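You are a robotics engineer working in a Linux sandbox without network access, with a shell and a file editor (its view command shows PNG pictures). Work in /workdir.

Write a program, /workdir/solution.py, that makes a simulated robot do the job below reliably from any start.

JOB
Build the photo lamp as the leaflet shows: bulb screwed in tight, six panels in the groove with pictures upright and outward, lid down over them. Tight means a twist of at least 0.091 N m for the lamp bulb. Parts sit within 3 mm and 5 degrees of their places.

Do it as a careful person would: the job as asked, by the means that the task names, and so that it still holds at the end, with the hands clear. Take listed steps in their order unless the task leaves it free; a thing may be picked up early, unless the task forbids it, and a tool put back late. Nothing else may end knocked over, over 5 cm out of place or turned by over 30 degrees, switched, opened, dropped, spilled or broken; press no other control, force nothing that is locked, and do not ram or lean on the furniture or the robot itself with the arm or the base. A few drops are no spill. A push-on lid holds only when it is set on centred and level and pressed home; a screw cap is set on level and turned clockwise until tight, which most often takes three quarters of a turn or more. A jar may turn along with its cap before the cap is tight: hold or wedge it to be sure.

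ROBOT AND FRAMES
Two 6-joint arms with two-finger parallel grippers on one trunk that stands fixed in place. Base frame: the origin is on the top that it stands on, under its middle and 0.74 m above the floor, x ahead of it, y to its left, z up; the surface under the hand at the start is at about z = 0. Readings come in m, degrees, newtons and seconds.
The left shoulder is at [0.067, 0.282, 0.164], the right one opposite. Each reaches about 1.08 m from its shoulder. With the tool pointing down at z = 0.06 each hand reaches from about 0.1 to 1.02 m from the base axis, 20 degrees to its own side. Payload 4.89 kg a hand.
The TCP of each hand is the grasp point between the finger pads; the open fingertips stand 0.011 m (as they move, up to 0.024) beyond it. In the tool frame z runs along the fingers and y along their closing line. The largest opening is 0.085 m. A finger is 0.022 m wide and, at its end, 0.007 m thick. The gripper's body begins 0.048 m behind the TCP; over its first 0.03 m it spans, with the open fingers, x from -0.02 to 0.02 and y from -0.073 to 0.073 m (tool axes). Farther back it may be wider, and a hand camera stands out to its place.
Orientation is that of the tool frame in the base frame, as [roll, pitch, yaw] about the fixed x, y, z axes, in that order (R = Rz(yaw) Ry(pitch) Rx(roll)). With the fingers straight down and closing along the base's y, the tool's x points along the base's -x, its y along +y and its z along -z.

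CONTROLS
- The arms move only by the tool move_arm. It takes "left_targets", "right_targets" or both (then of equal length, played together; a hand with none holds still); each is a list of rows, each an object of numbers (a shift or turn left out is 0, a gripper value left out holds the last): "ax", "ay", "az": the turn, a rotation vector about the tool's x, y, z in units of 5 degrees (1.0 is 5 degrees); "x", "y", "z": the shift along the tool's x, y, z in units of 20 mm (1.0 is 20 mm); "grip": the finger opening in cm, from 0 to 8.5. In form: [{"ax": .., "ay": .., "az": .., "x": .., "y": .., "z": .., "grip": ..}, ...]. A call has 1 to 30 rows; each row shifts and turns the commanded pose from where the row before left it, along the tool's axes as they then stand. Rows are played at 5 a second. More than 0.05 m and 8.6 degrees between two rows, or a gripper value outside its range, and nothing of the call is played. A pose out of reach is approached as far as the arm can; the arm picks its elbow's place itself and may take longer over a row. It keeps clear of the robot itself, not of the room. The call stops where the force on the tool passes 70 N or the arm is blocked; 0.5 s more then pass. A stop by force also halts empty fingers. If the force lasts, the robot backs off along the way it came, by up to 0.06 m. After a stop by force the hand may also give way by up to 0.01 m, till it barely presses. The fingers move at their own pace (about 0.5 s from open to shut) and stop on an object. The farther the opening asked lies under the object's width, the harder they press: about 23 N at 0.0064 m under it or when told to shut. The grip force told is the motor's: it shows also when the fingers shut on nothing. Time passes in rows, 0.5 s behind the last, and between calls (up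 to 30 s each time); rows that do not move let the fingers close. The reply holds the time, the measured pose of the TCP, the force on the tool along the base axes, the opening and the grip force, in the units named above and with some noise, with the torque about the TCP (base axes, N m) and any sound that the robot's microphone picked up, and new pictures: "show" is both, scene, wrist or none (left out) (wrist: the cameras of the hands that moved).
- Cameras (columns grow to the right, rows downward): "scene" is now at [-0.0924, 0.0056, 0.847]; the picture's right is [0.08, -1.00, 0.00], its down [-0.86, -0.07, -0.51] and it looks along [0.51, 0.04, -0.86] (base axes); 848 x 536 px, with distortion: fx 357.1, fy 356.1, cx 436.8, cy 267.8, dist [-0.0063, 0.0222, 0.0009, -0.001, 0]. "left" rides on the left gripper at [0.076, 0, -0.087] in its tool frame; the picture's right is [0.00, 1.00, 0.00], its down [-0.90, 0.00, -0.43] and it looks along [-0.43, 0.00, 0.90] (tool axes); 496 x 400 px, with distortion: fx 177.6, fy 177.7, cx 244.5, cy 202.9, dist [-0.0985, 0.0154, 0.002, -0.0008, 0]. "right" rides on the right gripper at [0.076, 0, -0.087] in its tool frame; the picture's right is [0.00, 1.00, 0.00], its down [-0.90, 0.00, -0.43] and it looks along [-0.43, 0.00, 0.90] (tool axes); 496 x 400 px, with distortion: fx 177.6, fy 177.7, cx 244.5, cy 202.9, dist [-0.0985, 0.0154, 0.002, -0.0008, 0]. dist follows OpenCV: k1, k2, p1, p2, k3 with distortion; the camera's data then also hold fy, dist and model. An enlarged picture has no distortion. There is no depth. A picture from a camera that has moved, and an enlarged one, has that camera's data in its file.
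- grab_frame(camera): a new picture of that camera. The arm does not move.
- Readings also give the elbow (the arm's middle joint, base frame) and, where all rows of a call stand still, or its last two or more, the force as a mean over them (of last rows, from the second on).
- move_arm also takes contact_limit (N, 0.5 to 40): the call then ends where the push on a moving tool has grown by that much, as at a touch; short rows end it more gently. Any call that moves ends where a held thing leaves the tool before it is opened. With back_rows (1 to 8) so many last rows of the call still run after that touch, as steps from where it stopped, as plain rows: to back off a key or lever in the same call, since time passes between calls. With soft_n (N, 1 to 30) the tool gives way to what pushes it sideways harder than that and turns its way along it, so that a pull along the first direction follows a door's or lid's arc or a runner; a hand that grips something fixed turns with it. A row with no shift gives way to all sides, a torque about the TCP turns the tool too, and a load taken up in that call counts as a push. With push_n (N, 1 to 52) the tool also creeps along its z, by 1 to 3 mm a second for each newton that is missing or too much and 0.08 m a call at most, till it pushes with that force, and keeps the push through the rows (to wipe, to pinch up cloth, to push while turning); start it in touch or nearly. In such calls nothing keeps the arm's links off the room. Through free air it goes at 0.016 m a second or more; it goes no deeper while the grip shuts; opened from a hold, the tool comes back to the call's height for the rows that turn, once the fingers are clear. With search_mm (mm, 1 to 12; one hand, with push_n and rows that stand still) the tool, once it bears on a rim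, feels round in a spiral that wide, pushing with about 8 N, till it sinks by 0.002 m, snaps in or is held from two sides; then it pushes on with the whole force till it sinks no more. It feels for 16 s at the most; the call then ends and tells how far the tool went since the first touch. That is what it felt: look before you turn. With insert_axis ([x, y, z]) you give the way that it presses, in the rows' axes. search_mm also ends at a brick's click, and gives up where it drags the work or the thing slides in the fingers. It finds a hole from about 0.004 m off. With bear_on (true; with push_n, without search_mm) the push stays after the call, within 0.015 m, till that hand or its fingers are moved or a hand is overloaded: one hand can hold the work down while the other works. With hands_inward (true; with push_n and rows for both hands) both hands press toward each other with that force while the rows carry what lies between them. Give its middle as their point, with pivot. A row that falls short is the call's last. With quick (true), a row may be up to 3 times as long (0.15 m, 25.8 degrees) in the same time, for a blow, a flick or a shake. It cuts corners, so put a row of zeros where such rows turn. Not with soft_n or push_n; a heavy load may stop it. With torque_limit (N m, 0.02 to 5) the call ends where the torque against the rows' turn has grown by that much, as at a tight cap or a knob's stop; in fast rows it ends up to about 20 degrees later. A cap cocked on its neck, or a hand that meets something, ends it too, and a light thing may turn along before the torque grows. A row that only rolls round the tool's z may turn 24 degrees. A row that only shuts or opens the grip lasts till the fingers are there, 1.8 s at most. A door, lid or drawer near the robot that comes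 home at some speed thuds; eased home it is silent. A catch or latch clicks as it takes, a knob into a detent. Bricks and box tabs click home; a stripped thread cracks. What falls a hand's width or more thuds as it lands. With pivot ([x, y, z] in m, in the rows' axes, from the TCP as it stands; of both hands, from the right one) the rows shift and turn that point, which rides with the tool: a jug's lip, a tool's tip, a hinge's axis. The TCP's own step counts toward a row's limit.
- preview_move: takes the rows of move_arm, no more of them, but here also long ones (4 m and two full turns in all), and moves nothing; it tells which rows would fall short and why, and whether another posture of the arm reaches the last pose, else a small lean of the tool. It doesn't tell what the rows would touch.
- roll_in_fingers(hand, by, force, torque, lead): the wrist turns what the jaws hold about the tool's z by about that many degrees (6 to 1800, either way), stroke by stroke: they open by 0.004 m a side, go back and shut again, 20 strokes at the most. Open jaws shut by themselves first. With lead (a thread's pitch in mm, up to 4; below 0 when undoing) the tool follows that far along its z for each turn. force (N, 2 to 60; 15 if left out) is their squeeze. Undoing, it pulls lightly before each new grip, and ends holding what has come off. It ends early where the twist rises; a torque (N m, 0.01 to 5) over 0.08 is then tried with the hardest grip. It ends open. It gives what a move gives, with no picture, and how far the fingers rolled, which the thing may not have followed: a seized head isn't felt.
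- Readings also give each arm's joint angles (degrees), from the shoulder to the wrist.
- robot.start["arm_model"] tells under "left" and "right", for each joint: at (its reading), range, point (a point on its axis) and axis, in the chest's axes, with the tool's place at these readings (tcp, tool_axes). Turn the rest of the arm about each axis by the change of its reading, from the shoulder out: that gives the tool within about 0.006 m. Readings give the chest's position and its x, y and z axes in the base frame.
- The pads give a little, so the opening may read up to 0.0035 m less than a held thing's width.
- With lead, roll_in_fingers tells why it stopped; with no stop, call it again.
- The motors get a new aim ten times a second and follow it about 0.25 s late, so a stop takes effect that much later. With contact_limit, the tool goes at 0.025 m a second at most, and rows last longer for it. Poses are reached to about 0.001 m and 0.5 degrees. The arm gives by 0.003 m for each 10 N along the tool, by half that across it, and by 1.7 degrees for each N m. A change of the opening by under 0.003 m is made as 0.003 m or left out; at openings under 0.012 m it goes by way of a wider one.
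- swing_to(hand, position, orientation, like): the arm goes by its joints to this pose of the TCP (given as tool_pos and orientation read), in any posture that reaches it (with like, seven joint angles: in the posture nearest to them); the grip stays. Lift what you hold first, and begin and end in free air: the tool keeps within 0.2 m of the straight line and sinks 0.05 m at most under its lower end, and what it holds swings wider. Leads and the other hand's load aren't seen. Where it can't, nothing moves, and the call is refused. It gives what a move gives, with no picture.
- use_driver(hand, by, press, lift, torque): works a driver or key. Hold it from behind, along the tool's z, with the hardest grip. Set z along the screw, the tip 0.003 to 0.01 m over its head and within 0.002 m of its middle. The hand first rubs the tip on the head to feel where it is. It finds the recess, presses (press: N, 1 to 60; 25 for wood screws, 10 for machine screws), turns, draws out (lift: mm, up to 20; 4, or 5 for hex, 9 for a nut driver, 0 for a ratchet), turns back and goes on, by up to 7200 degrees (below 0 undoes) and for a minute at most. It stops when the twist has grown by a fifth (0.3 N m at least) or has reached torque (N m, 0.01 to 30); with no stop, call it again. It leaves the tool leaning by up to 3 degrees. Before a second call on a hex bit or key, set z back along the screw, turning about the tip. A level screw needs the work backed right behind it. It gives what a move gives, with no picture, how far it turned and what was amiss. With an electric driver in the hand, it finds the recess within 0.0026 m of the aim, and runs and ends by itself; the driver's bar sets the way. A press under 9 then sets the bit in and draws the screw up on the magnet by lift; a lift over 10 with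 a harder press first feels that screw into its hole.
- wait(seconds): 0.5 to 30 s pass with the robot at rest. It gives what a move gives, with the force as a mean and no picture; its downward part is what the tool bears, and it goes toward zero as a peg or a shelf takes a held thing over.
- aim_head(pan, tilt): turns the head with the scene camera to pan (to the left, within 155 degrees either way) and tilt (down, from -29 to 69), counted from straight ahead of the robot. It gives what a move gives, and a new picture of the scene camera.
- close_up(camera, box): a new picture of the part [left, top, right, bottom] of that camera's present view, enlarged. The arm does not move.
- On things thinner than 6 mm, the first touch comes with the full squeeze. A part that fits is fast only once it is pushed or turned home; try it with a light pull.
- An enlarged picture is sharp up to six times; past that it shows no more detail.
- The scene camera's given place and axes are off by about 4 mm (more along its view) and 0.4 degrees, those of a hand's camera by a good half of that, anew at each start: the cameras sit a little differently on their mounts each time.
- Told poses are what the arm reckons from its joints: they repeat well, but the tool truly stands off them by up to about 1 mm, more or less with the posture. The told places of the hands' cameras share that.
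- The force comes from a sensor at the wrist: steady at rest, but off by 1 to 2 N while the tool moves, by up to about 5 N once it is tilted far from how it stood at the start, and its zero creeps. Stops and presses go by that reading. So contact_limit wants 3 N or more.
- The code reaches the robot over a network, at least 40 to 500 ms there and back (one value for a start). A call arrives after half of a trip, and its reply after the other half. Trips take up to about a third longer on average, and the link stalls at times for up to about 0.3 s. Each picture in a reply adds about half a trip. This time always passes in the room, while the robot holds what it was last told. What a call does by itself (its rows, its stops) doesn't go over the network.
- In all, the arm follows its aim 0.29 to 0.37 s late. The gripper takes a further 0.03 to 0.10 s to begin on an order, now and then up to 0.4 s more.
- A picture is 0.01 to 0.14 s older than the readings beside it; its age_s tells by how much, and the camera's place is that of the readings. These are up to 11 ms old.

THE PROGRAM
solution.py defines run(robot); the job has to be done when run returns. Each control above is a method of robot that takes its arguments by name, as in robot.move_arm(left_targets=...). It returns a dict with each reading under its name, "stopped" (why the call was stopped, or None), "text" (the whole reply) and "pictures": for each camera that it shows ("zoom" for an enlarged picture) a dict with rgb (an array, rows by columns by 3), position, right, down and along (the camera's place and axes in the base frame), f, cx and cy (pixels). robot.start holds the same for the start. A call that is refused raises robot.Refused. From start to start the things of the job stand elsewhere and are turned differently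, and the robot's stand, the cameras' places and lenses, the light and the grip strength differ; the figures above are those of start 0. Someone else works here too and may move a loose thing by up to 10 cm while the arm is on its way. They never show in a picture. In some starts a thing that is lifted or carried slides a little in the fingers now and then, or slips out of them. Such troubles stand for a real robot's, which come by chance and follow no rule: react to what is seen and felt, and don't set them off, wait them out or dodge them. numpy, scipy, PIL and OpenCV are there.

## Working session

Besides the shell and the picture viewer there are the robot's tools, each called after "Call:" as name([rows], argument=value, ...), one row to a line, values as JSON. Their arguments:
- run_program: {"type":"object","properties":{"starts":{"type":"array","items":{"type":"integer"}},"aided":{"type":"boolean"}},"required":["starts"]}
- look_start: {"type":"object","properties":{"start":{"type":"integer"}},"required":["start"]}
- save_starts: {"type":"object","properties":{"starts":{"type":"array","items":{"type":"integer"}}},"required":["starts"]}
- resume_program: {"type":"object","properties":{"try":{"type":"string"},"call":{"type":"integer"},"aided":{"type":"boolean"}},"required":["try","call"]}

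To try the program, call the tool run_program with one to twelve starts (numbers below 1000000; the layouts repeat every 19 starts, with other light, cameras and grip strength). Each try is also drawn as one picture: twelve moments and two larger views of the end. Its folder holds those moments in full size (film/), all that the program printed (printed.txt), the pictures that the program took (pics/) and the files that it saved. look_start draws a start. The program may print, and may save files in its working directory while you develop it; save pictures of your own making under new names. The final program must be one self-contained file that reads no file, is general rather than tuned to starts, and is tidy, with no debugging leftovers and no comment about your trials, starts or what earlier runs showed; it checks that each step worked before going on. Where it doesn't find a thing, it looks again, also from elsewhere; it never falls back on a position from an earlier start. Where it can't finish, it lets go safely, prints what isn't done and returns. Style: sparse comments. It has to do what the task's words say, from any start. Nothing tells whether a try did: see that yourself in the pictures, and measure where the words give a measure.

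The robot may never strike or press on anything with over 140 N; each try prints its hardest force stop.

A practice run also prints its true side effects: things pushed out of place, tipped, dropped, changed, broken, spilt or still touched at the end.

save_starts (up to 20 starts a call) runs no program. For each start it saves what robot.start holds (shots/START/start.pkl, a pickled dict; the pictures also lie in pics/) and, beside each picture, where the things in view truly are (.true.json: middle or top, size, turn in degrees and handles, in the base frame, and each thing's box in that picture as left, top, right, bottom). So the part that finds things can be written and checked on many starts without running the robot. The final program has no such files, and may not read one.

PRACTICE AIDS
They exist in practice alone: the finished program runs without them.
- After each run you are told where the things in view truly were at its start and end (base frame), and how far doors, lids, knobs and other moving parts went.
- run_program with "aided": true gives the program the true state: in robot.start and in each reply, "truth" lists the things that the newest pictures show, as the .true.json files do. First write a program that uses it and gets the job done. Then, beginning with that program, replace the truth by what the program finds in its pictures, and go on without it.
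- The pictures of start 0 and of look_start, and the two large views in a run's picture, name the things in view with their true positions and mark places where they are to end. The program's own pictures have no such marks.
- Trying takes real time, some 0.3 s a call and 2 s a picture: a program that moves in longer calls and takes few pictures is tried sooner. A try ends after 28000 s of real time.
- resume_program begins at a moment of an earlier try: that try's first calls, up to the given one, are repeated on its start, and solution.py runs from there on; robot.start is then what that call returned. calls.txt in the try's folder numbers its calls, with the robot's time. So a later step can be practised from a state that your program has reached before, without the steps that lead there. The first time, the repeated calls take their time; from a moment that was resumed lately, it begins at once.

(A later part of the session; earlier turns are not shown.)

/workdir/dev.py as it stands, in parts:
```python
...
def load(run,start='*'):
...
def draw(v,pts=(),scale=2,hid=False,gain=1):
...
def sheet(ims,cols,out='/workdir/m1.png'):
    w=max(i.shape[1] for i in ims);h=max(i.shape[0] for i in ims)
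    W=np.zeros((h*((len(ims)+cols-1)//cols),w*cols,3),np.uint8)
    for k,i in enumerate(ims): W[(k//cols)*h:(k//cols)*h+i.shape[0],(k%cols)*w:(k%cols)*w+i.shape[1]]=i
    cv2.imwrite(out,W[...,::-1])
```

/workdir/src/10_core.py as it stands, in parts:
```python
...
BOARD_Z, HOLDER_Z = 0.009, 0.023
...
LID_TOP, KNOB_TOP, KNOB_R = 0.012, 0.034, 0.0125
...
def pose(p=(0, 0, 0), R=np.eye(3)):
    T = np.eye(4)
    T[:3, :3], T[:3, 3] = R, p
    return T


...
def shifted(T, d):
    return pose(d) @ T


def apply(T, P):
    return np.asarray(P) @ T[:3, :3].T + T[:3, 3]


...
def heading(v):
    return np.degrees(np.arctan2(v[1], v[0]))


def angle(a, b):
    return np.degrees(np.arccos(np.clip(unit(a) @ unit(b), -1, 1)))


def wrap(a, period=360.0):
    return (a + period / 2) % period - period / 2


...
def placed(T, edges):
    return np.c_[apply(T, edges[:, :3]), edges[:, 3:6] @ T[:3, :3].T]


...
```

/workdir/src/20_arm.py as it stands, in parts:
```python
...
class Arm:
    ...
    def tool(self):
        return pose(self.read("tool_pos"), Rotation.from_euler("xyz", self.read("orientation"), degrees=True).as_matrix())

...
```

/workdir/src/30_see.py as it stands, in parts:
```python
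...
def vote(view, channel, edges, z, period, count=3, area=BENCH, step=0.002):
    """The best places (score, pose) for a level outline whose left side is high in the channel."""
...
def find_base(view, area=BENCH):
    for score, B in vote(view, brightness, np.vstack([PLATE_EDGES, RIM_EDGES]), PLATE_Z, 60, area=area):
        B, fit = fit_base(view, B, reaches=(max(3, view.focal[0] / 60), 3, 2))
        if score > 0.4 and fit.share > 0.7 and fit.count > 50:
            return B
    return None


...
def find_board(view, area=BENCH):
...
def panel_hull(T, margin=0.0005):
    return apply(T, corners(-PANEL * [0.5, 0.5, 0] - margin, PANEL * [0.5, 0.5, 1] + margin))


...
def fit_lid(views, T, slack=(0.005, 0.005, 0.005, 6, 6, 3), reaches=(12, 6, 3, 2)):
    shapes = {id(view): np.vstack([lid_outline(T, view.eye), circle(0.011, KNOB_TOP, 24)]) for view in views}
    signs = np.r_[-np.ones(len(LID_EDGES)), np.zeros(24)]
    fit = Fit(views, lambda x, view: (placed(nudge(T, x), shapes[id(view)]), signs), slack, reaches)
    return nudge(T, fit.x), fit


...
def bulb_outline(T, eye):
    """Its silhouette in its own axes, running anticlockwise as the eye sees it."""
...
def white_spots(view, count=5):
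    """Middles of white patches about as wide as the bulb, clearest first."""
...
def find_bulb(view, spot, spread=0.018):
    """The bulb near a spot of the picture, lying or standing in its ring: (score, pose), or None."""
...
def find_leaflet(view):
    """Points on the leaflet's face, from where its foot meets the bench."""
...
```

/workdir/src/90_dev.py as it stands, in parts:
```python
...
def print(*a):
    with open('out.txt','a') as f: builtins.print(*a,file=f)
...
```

View /workdir/m1.png

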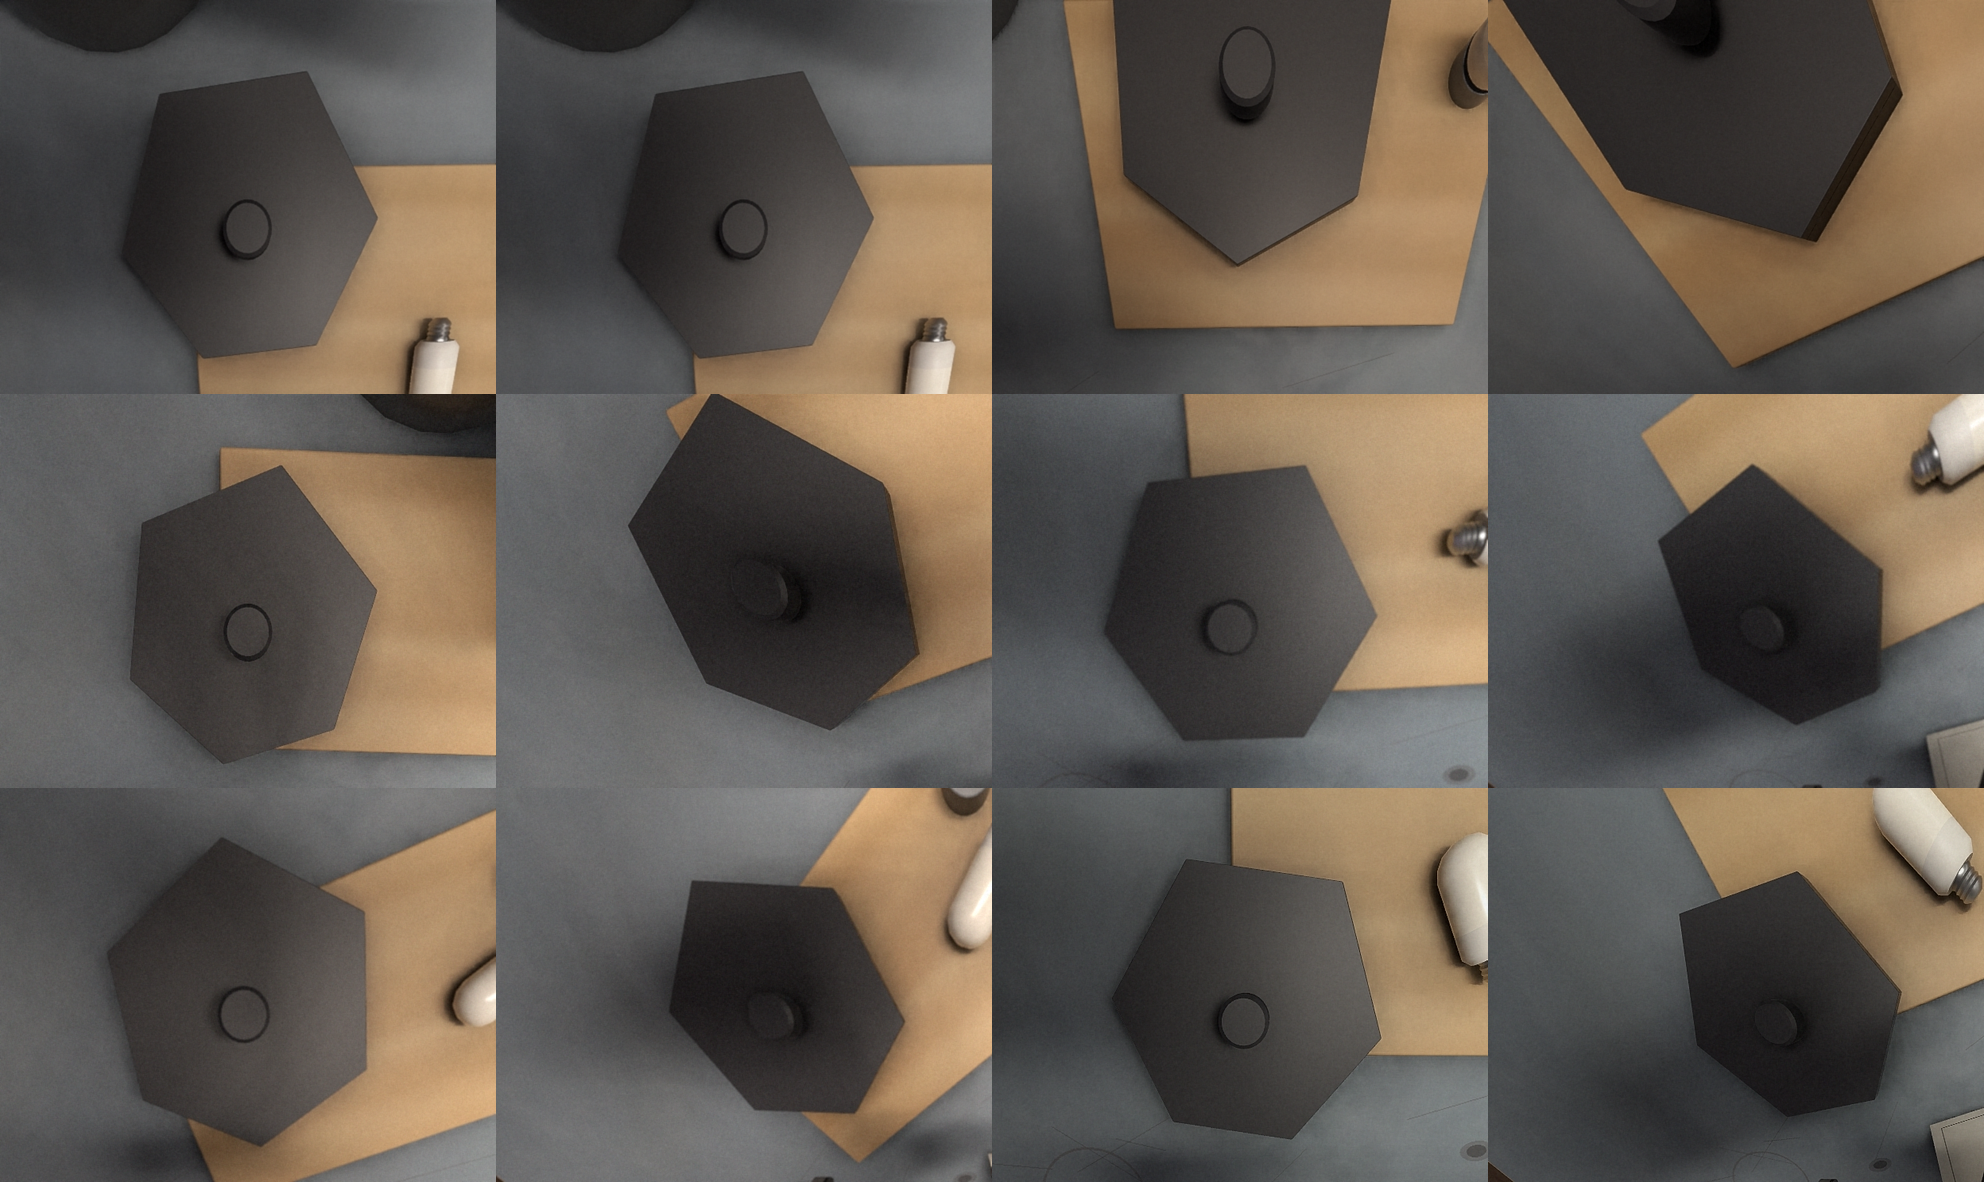

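```bash
cd /workdir; cat > t3.py <<'E'
from dev import *
import time
ims=[]
def e(T,t,per): return 'none' if T is None else f"{(T[:2,3]-t['centre'][:2])*1000} {wrap(heading(T[:3,0])-t['yaw'],per):.1f}"
np.set_printoptions(precision=1)
for r,s in [(7,17)]+[(8,s) for s in (0,1,4,8,12,18)]:
    V=load(r,s);t=pickle.load(open(f'runs/{r:03d}_start{s}/truth.pkl','rb'));t0=time.time()
    print('start',s,'base',e(find_base(V[0]),t['photo lamp base'],60),e(find_base(V[1]),t['photo lamp base'],60),'board',e(find_board(V[0]),t['panel board'],90),e(find_board(V[1]),t['panel board'],90),e(find_board(V[2]),t['panel board'],90))
    lids=vote(V[1],darkness,LID_EDGES,BOARD_Z+LID_TOP,60,4);print('  lid',[(round(float(sc),2),e(T,t['photo lamp lid'],60)) for sc,T in lids],end=' ')
    sc,T=vote(V[4],darkness,LID_EDGES,BOARD_Z+LID_TOP,60,1,(lids[0][1][:3,3],0.11))[0]
    T,f=fit_lid(V[4:6],shifted(T,BOARD_Z*Z));print(round(sc,2),e(T,t['photo lamp lid'],60),round(T[2,3],4),round(angle(T[:3,2],Z),1),t['photo lamp lid']['tilt'],round(f.share,2))
    c=np.array(t['lamp bulb']['centre']);sp=white_spots(V[1])
    print('  spots',[(round(np.linalg.norm((p-c)[:2])*1000),round(float(find_bulb(V[1],p)[0]),2)) for p in sp],end=' ')
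    sc,T=find_bulb(V[3],c+[.005,.005,0]);print(round(sc,2),(apply(T,.033*Z)-c)*1000,T[:3,2].round(2),round(wrap(heading(T[:3,2])-t['lamp bulb']['yaw'],90),1),round(time.time()-t0,1))
    F=find_leaflet(V[1])
    ims+=[draw(V[3],[(placed(T,bulb_outline(T,V[3].eye)),(0,255,0))],1),draw(V[1],[(F,(255,0,0))],1)]
sheet(ims[:12],4)
E
python t3.py
```

```text
start 17 base [-3.4 -2. ] -0.2 [-2.1 -3.8] -0.9 board [-3.3 -2.1] -0.3 [-0.6 -7.2] -0.2 [-1.9 -0.9] 0.1
  lid [(0.81, '[-4. -4.] -1.0'), (0.64, '[ 62. 298.] 11.0'), (0.49, '[274. 102.] -10.0'), (0.38, '[-152.  -66.] 2.0')] 0.7 [-2.  -2.2] -0.8 0.0125 0.2 0 0.89
  spots [(344, 0.38), (262, 0.31), (301, 0.39), (10, 0.79), (357, 0.3)] 0.77 [-0.6 -2.7  2.3] [1.  0.1 0. ] -4.2 4.0
start 0 base [-3.6 -2.1] -0.4 [-2.4  3.2] -0.2 board [-2.8 -2.5] -0.6 [-1.3 -0.4] -0.6 [-2.  -1.4] -0.5
  lid [(0.78, '[-1.  3.] 1.0'), (0.62, '[ 71. 267.] -14.0'), (0.45, '[329. 117.] -8.0'), (0.37, '[ -83. -155.] -17.0')] 0.55 [0.  2.5] -0.3 0.012 0.7 0 0.89
  spots [(464, 0.4), (493, 0.36), (242, 0.35), (199, 0.34), (579, 0.4)] 0.5 [-0.6  1.9  3.1] [-0. -0.  1.] 2.4 4.0
start 1 base [1.5 2.6] 0.2 [ 2.9 -2.1] 0.5 board [1.9 0.5] 0.0 [ 2.5 -4. ] 0.1 [ 3.5 -0.2] 0.0
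  lid [(0.81, '[3. 1.] 1.0'), (0.67, '[ 43. 331.] -20.0'), (0.45, '[243. 305.] -20.0'), (0.35, '[-153.  113.] -17.0')] 0.75 [ 2.2 -2. ] -0.0 0.011 0.2 0 0.96
  spots [(532, 0.34), (16, 0.77), (382, 0.53), (404, 0.41), (656, 0.37)] 0.86 [ 2.6 -1.6  2.6] [-0.  0.  1.] -26.9 3.9
start 4 base [ 0.1 -5.3] 0.2 [ 0.8 -7.2] 0.1 board [ 0.2 -4.7] -0.1 [  1.5 -11.2] -0.1 [ 1.4 -3.5] 0.1
  lid [(0.8, '[-3. -2.] -1.0'), (0.6, '[-51. 320.] -25.0'), (0.4, '[195. 140.] -13.0'), (0.38, '[-261.  -40.] -4.0')] 0.79 [-1. -3.] -0.3 0.0075 7.2 7 0.66
  spots [(6, 0.73), (220, 0.34), (221, 0.36), (326, 0.28), (323, 0.5)] 0.82 [ 0.2 -4.1 -0.2] [-0.1  1.   0. ] -5.0 3.9
start 8 base [ 1.8 -3.3] -0.1 [-2.6 -3.5] -0.2 board [ 0.5 -0.2] 0.4 [-1.5 -5.6] -0.0 [ 1.3 -1.3] 0.4
  lid [(0.81, '[-4. -2.] 1.0'), (0.62, '[ 36. 336.] -14.0'), (0.51, '[252. 328.] -29.0'), (0.45, '[224. 154.] 22.0')] 0.72 [-1.8 -2.1] -0.8 0.01 1.0 0 0.7
  spots [(404, 0.31), (7, 0.87), (352, 0.42), (210, 0.38), (282, 0.23)] 0.81 [-1.2 -1.7  2.1] [ 0.6 -0.8  0. ] -12.1 4.0
start 12 base [5.5 0.4] 0.4 [-0.8  1.1] 0.2 board [ 7.2 -1.4] -0.3 [ 0.2 -3.9] -0.4 none
  lid [(0.83, '[-5.  7.] 1.0'), (0.76, '[-29. 315.] 19.0'), (0.39, '[181. 297.] -11.0'), (0.37, '[179. 145.] 4.0')] 0.76 [-0.3  4.4] -0.4 0.0041 5.6 5 0.84
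  spots [(241, 0.35), (250, 0.31), (5, 0.86), (319, 0.53), (336, 0.23)] 0.79 [ 0.7  3.2 -1.2] [-0.9 -0.5  0. ] 4.6 4.1
start 18 base [ 0.1 -3.7] 0.3 [-1.5 -2.3] 0.3 board [-0.9 -3. ] -0.2 [-0.9 -7.8] 0.2 [ 0.4 -3. ] 0.3
  lid [(0.83, '[1. 3.] -2.0'), (0.76, '[ 95. 295.] -5.0'), (0.38, '[289. 329.] 10.0'), (0.37, '[-153.  -55.] -2.0')] 0.79 [1.9 0.8] 0.3 0.0056 6.5 7 0.98
  spots [(389, 0.19), (5, 0.85), (168, 0.34), (302, 0.34), (190, 0.39)] 0.81 [ 0.3 -0.8 -2.4] [-0.1 -1.   0.1] -0.7 4.2
```

View /workdir/m1.png

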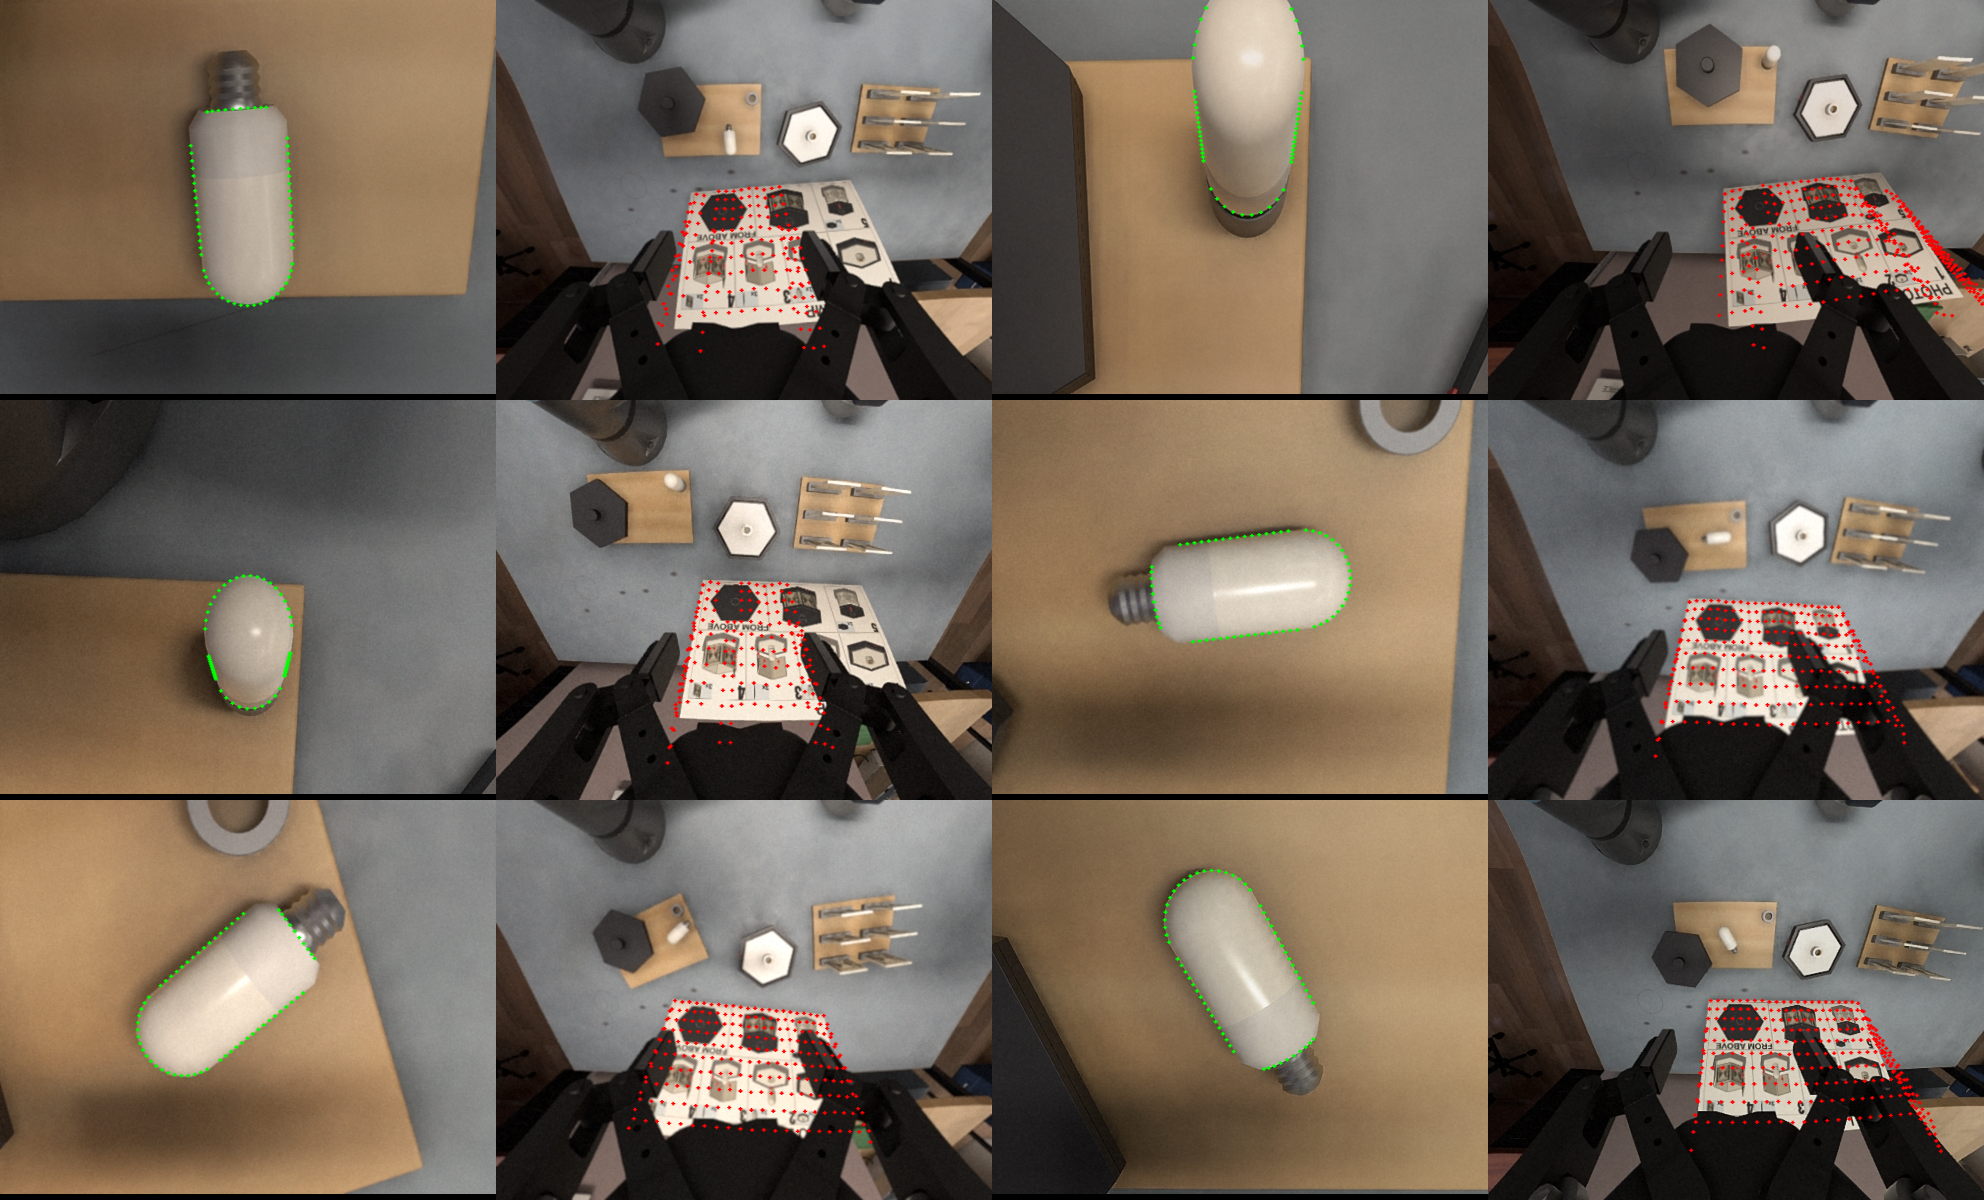

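```bash
cd /workdir
cat > t4.py <<'E'
from dev import *
for s in range(19):
    st=pickle.load(open(f'shots/{s}/start.pkl','rb'))
    print(s,st['left_tool_pos'],np.round(st['left_orientation']),st['left_joint angles'][0],st['right_tool_pos'],np.round(st['right_orientation']),st['right_joint angles'][0],st['chest position'])
print(st['arm_model']['left']['range'],st['arm_model']['right']['range'], st.keys())
V=load(5)
for v in V[:15]: print(v.tool[:3,3],round(heading(-v.tool[:3,0])),v.focal[0].round(),end='; ')
E
python t4.py; head -c 1500 truth.txt
```

```text
0 [0.2523, 0.2949, 0.2764] [-180.    0. -180.] -2.8 [0.3869, 0.0361, 0.3128] [180.   0. 180.] 40.5 [-0.0001, 0.0, 0.1641]
1 [0.5606, 0.0221, 0.3132] [-180.    0. -180.] 26.3 [0.5716, -0.5299, 0.2633] [180.   0. 180.] -26.9 [0.0, -0.0002, 0.1641]
2 [0.6433, 0.0736, 0.2648] [ 180.    0. -180.] 19.3 [0.5915, -0.495, 0.3258] [180.   0. 180.] -22.5 [0.0001, -0.0002, 0.1641]
3 [0.5191, 0.2122, 0.3143] [180.   0. 180.] 8.9 [0.5192, -0.2133, 0.3446] [180.   0. 180.] 8.8 [-0.0, 0.0001, 0.1641]
4 [0.6013, 0.2605, 0.3012] [ 180.    0. -180.] 2.7 [0.5323, -0.1786, 0.2891] [-180.    0.  180.] 12.5 [0.0001, 0.0001, 0.1642]
5 [0.5105, 0.303, 0.3301] [-180.    0.  180.] -2.2 [0.4674, -0.0843, 0.2681] [ 180.    0. -180.] 24.8 [0.0001, -0.0, 0.164]
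6 [0.6287, 0.3558, 0.2576] [-180.   -0.  180.] -7.1 [0.5424, -0.1428, 0.2946] [180.   0. 180.] 15.9 [-0.0001, -0.0001, 0.1641]
7 [0.5154, 0.2225, 0.3185] [-180.    0. -180.] 7.7 [0.5539, -0.279, 0.2891] [-180.    0.  180.] 0.8 [0.0, -0.0, 0.164]
8 [0.5522, 0.099, 0.2939] [ 180.    0. -180.] 19.9 [0.5594, -0.4025, 0.278] [-180.    0.  180.] -13.5 [0.0001, 0.0003, 0.164]
9 [0.6024, 0.2302, 0.323] [-180.    0.  180.] 5.8 [0.5947, -0.27, 0.2927] [180.   0. 180.] 1.7 [-0.0, -0.0001, 0.1639]
10 [0.526, 0.1953, 0.2862] [-180.    0.  180.] 10.7 [0.5149, -0.2224, 0.3143] [180.   0. 180.] 7.8 [-0.0, 0.0001, 0.1638]
11 [0.5365, 0.1648, 0.259] [180.  -0. 180.] 13.8 [0.5131, -0.2278, 0.2518] [-180.    0. -180.] 7.2 [-0.0, 0.0001, 0.1641]
12 [0.648, 0.4339, 0.2464] [180.   0. 180.] -14.5 [0.5575, -0.0595, 0.3447] [-180.    0.  180.] 23.3 [0.0001, 0.0001, 0.1641]
13 [0.5316, 0.3319, 0.2714] [-180.    0.  180.] -5.7 [0.5095, -0.236, 0.2836] [-180.    0.  180.] 6.3 [0.0, -0.0001, 0.1639]
14 [0.5461, 0.1306, 0.3394] [-180.    0.  180.] 17.1 [0.6231, -0.5065, 0.2493] [-180.    0.  180.] -22.3 [0.0, -0.0, 0.164]
15 [0.5265, 0.1936, 0.2596] [-180.    0.  180.] 10.9 [0.5812, -0.3418, 0.3461] [-180.    0.  180.] -6.2 [-0.0, 0.0001, 0.1643]
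16 [0.3824, 0.41, 0.2568] [180.   0. 180.] -22.8 [0.5583, -0.0546, 0.2956] [180.   0. 180.] 23.7 [0.0001, 0.0, 0.164]
17 [0.4685, 0.3083, 0.3501] [-180.    0. -180.] -3.2 [0.5357, -0.1678, 0.3257] [180.  -0. 180.] 13.5 [-0.0, -0.0, 0.164]
18 [0.5257, 0.2967, 0.3302] [-180.    0. -180.] -1.4 [0.6196, -0.219, 0.304] [-180.   -0. -180.] 6.7 [0.0001, 0.0002, 0.1639]
[[-170.0, 170.0], [-95.0, 112.0], [0.0, 0.0], [2.0, 164.0], [-66.0, 273.0], [-170.0, 170.0], [-175.0, 175.0]] [[-170.0, 170.0], [-95.0, 112.0], [0.0, 0.0], [2.0, 164.0], [-66.0, 273.0], [-170.0, 170.0], [-175.0, 175.0]] dict_keys(['stopped', 'text', 'time', 'left_tool_pos', 'left_orientation', 'left_wrist_force', 'left_ft_torque', 'left_grip_width', 'left_gripper_force', 'left_joint angles', 'left_elbow', 'right_tool_pos', 'right_orientation', 'right_wrist_force', 'right_ft_torque', 'right_grip_width', 'right_gripper_force', 'right_joint angles', 'right_elbow', 'chest position', 'chest axes', 'head pan, tilt', 'pictures', 'arm_model'])
[0.2847 0.0075 0.1598] 0 460.0; [ 0.2246 -0.0217  0.1296] -90 433.0; [0.1642 0.008  0.1595] -180 461.0; [0.2245 0.038  0.1289] 90 429.0; [0.2459 0.1745 0.1989] 88 178.0; [0.2459 0.1745 0.1989] 88 419.0; [0.2465 0.1743 0.1394] 88 651.0; [0.2461 0.1745 0.0932] 88 477.0; [0.2461 0.1745 0.0933] 88 480.0; [0.246  0.1748 0.1991] 88 178.0; [0.246  0.1748 0.1991] 88 435.0; [0.1907 0.0513 0.1144] 38 435.0; [0.1907 0.0513 0.1144] 38 442.0; [0.1909 0.051  0.1073] 38 435.0; [0.1904 0.0514 0.1577] 38 311.0; ==  0 [0.2523, 0.2949, 0.2764] [-179.9, 0.2, -180.0] [0.3869, 0.0361, 0.3128] [180.0, 0.0, 180.0] [4.7, 59.5] [-0.0001, 0.0, 0.1641]
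   photo lamp base [0.227, 0.008, 0.02] [0.15, 0.13, 0.04] -19.0 0 [0.0, 0.04] 
   photo panel [0.142, 0.278, 0.054] [0.059, 0.004, 0.09] -92.0 3 [0.009, 0.099] 
   photo panel [0.194, 0.276, 0.054] [0.059, 0.004, 0.09] -92.0 0 [0.009, 0.099] 
   photo panel [0.252, 0.274, 0.054] [0.059, 0.004, 0.09] -92.0 3 [0.009, 0.099] 
   photo panel [0.138, 0.178, 0.054] [0.059, 0.004, 0.09] -92.0 3 [0.009, 0.099] 
   photo panel [0.19, 0.176, 0.054] [0.059, 0.004, 0.09] -92.0 0 [0.009, 0.099] 
   photo panel [0.248, 0.174, 0.054] [0.059, 0.004, 0.09] -92.0 3 [0.009, 0.099] 
   photo lamp lid [0.153, -0.249, 0.026] [0.15, 0.13, 0.034] -4.0 0 [0.009, 0.043] 
   lamp bulb [0.142, -0.13, 0.043] [0.026, 0.026, 0.066] -89.0 0 [0.01, 0.076] 
   photo lamp leaflet [0.489, -0.004, 0.133] [0.42, 0.193, 0.265] -83.0 0 [0.0, 0.265] 
   panel board [0.193, 0.226, 0.012] [0.196, 0.15, 0.023] -92.0 0 [0.0, 0.023] 
   lid board [0.188, -0.224, 0.012] [0.23, 0.15, 0.023] -89.0 0 [0.0, 0.023] 
==  1 [0.5606, 0.0221, 0.3132] [-180.0, 0.0, -180.0] [0.5716, -0.5299, 0.2633] [180.0, 0.1, 179.9] [-24.1, 60.3] [0.0, -0.0002, 0.1641]
   photo lamp base [0.271, -0.186, 0.02] [0.15, 0.13, 0.04] 146.0 0 [0.0, 0.04] 
   photo panel [0.189, 0.077, 0.054] [0.059, 0.004, 0.09] -92.0 3 [0.009, 0.099] 
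   photo panel [0.242, 0.075, 0.054] [0.059, 0.004, 0.09] -92.0 0 [0.009, 0.099] 
   ph
```

```bash
cd /workdir; cat > t4.py <<'E'
from dev import *
V=load(5)
H=pose([0,0,.0843],np.diag([1.,-1,-1]))
ims=[draw(V[k],[(panel_hull(V[k].tool@H,0),(255,0,0))],2) for k in (10,12)]
sheet(ims,2)
E
python t4.py
```

```text
(no output)
```

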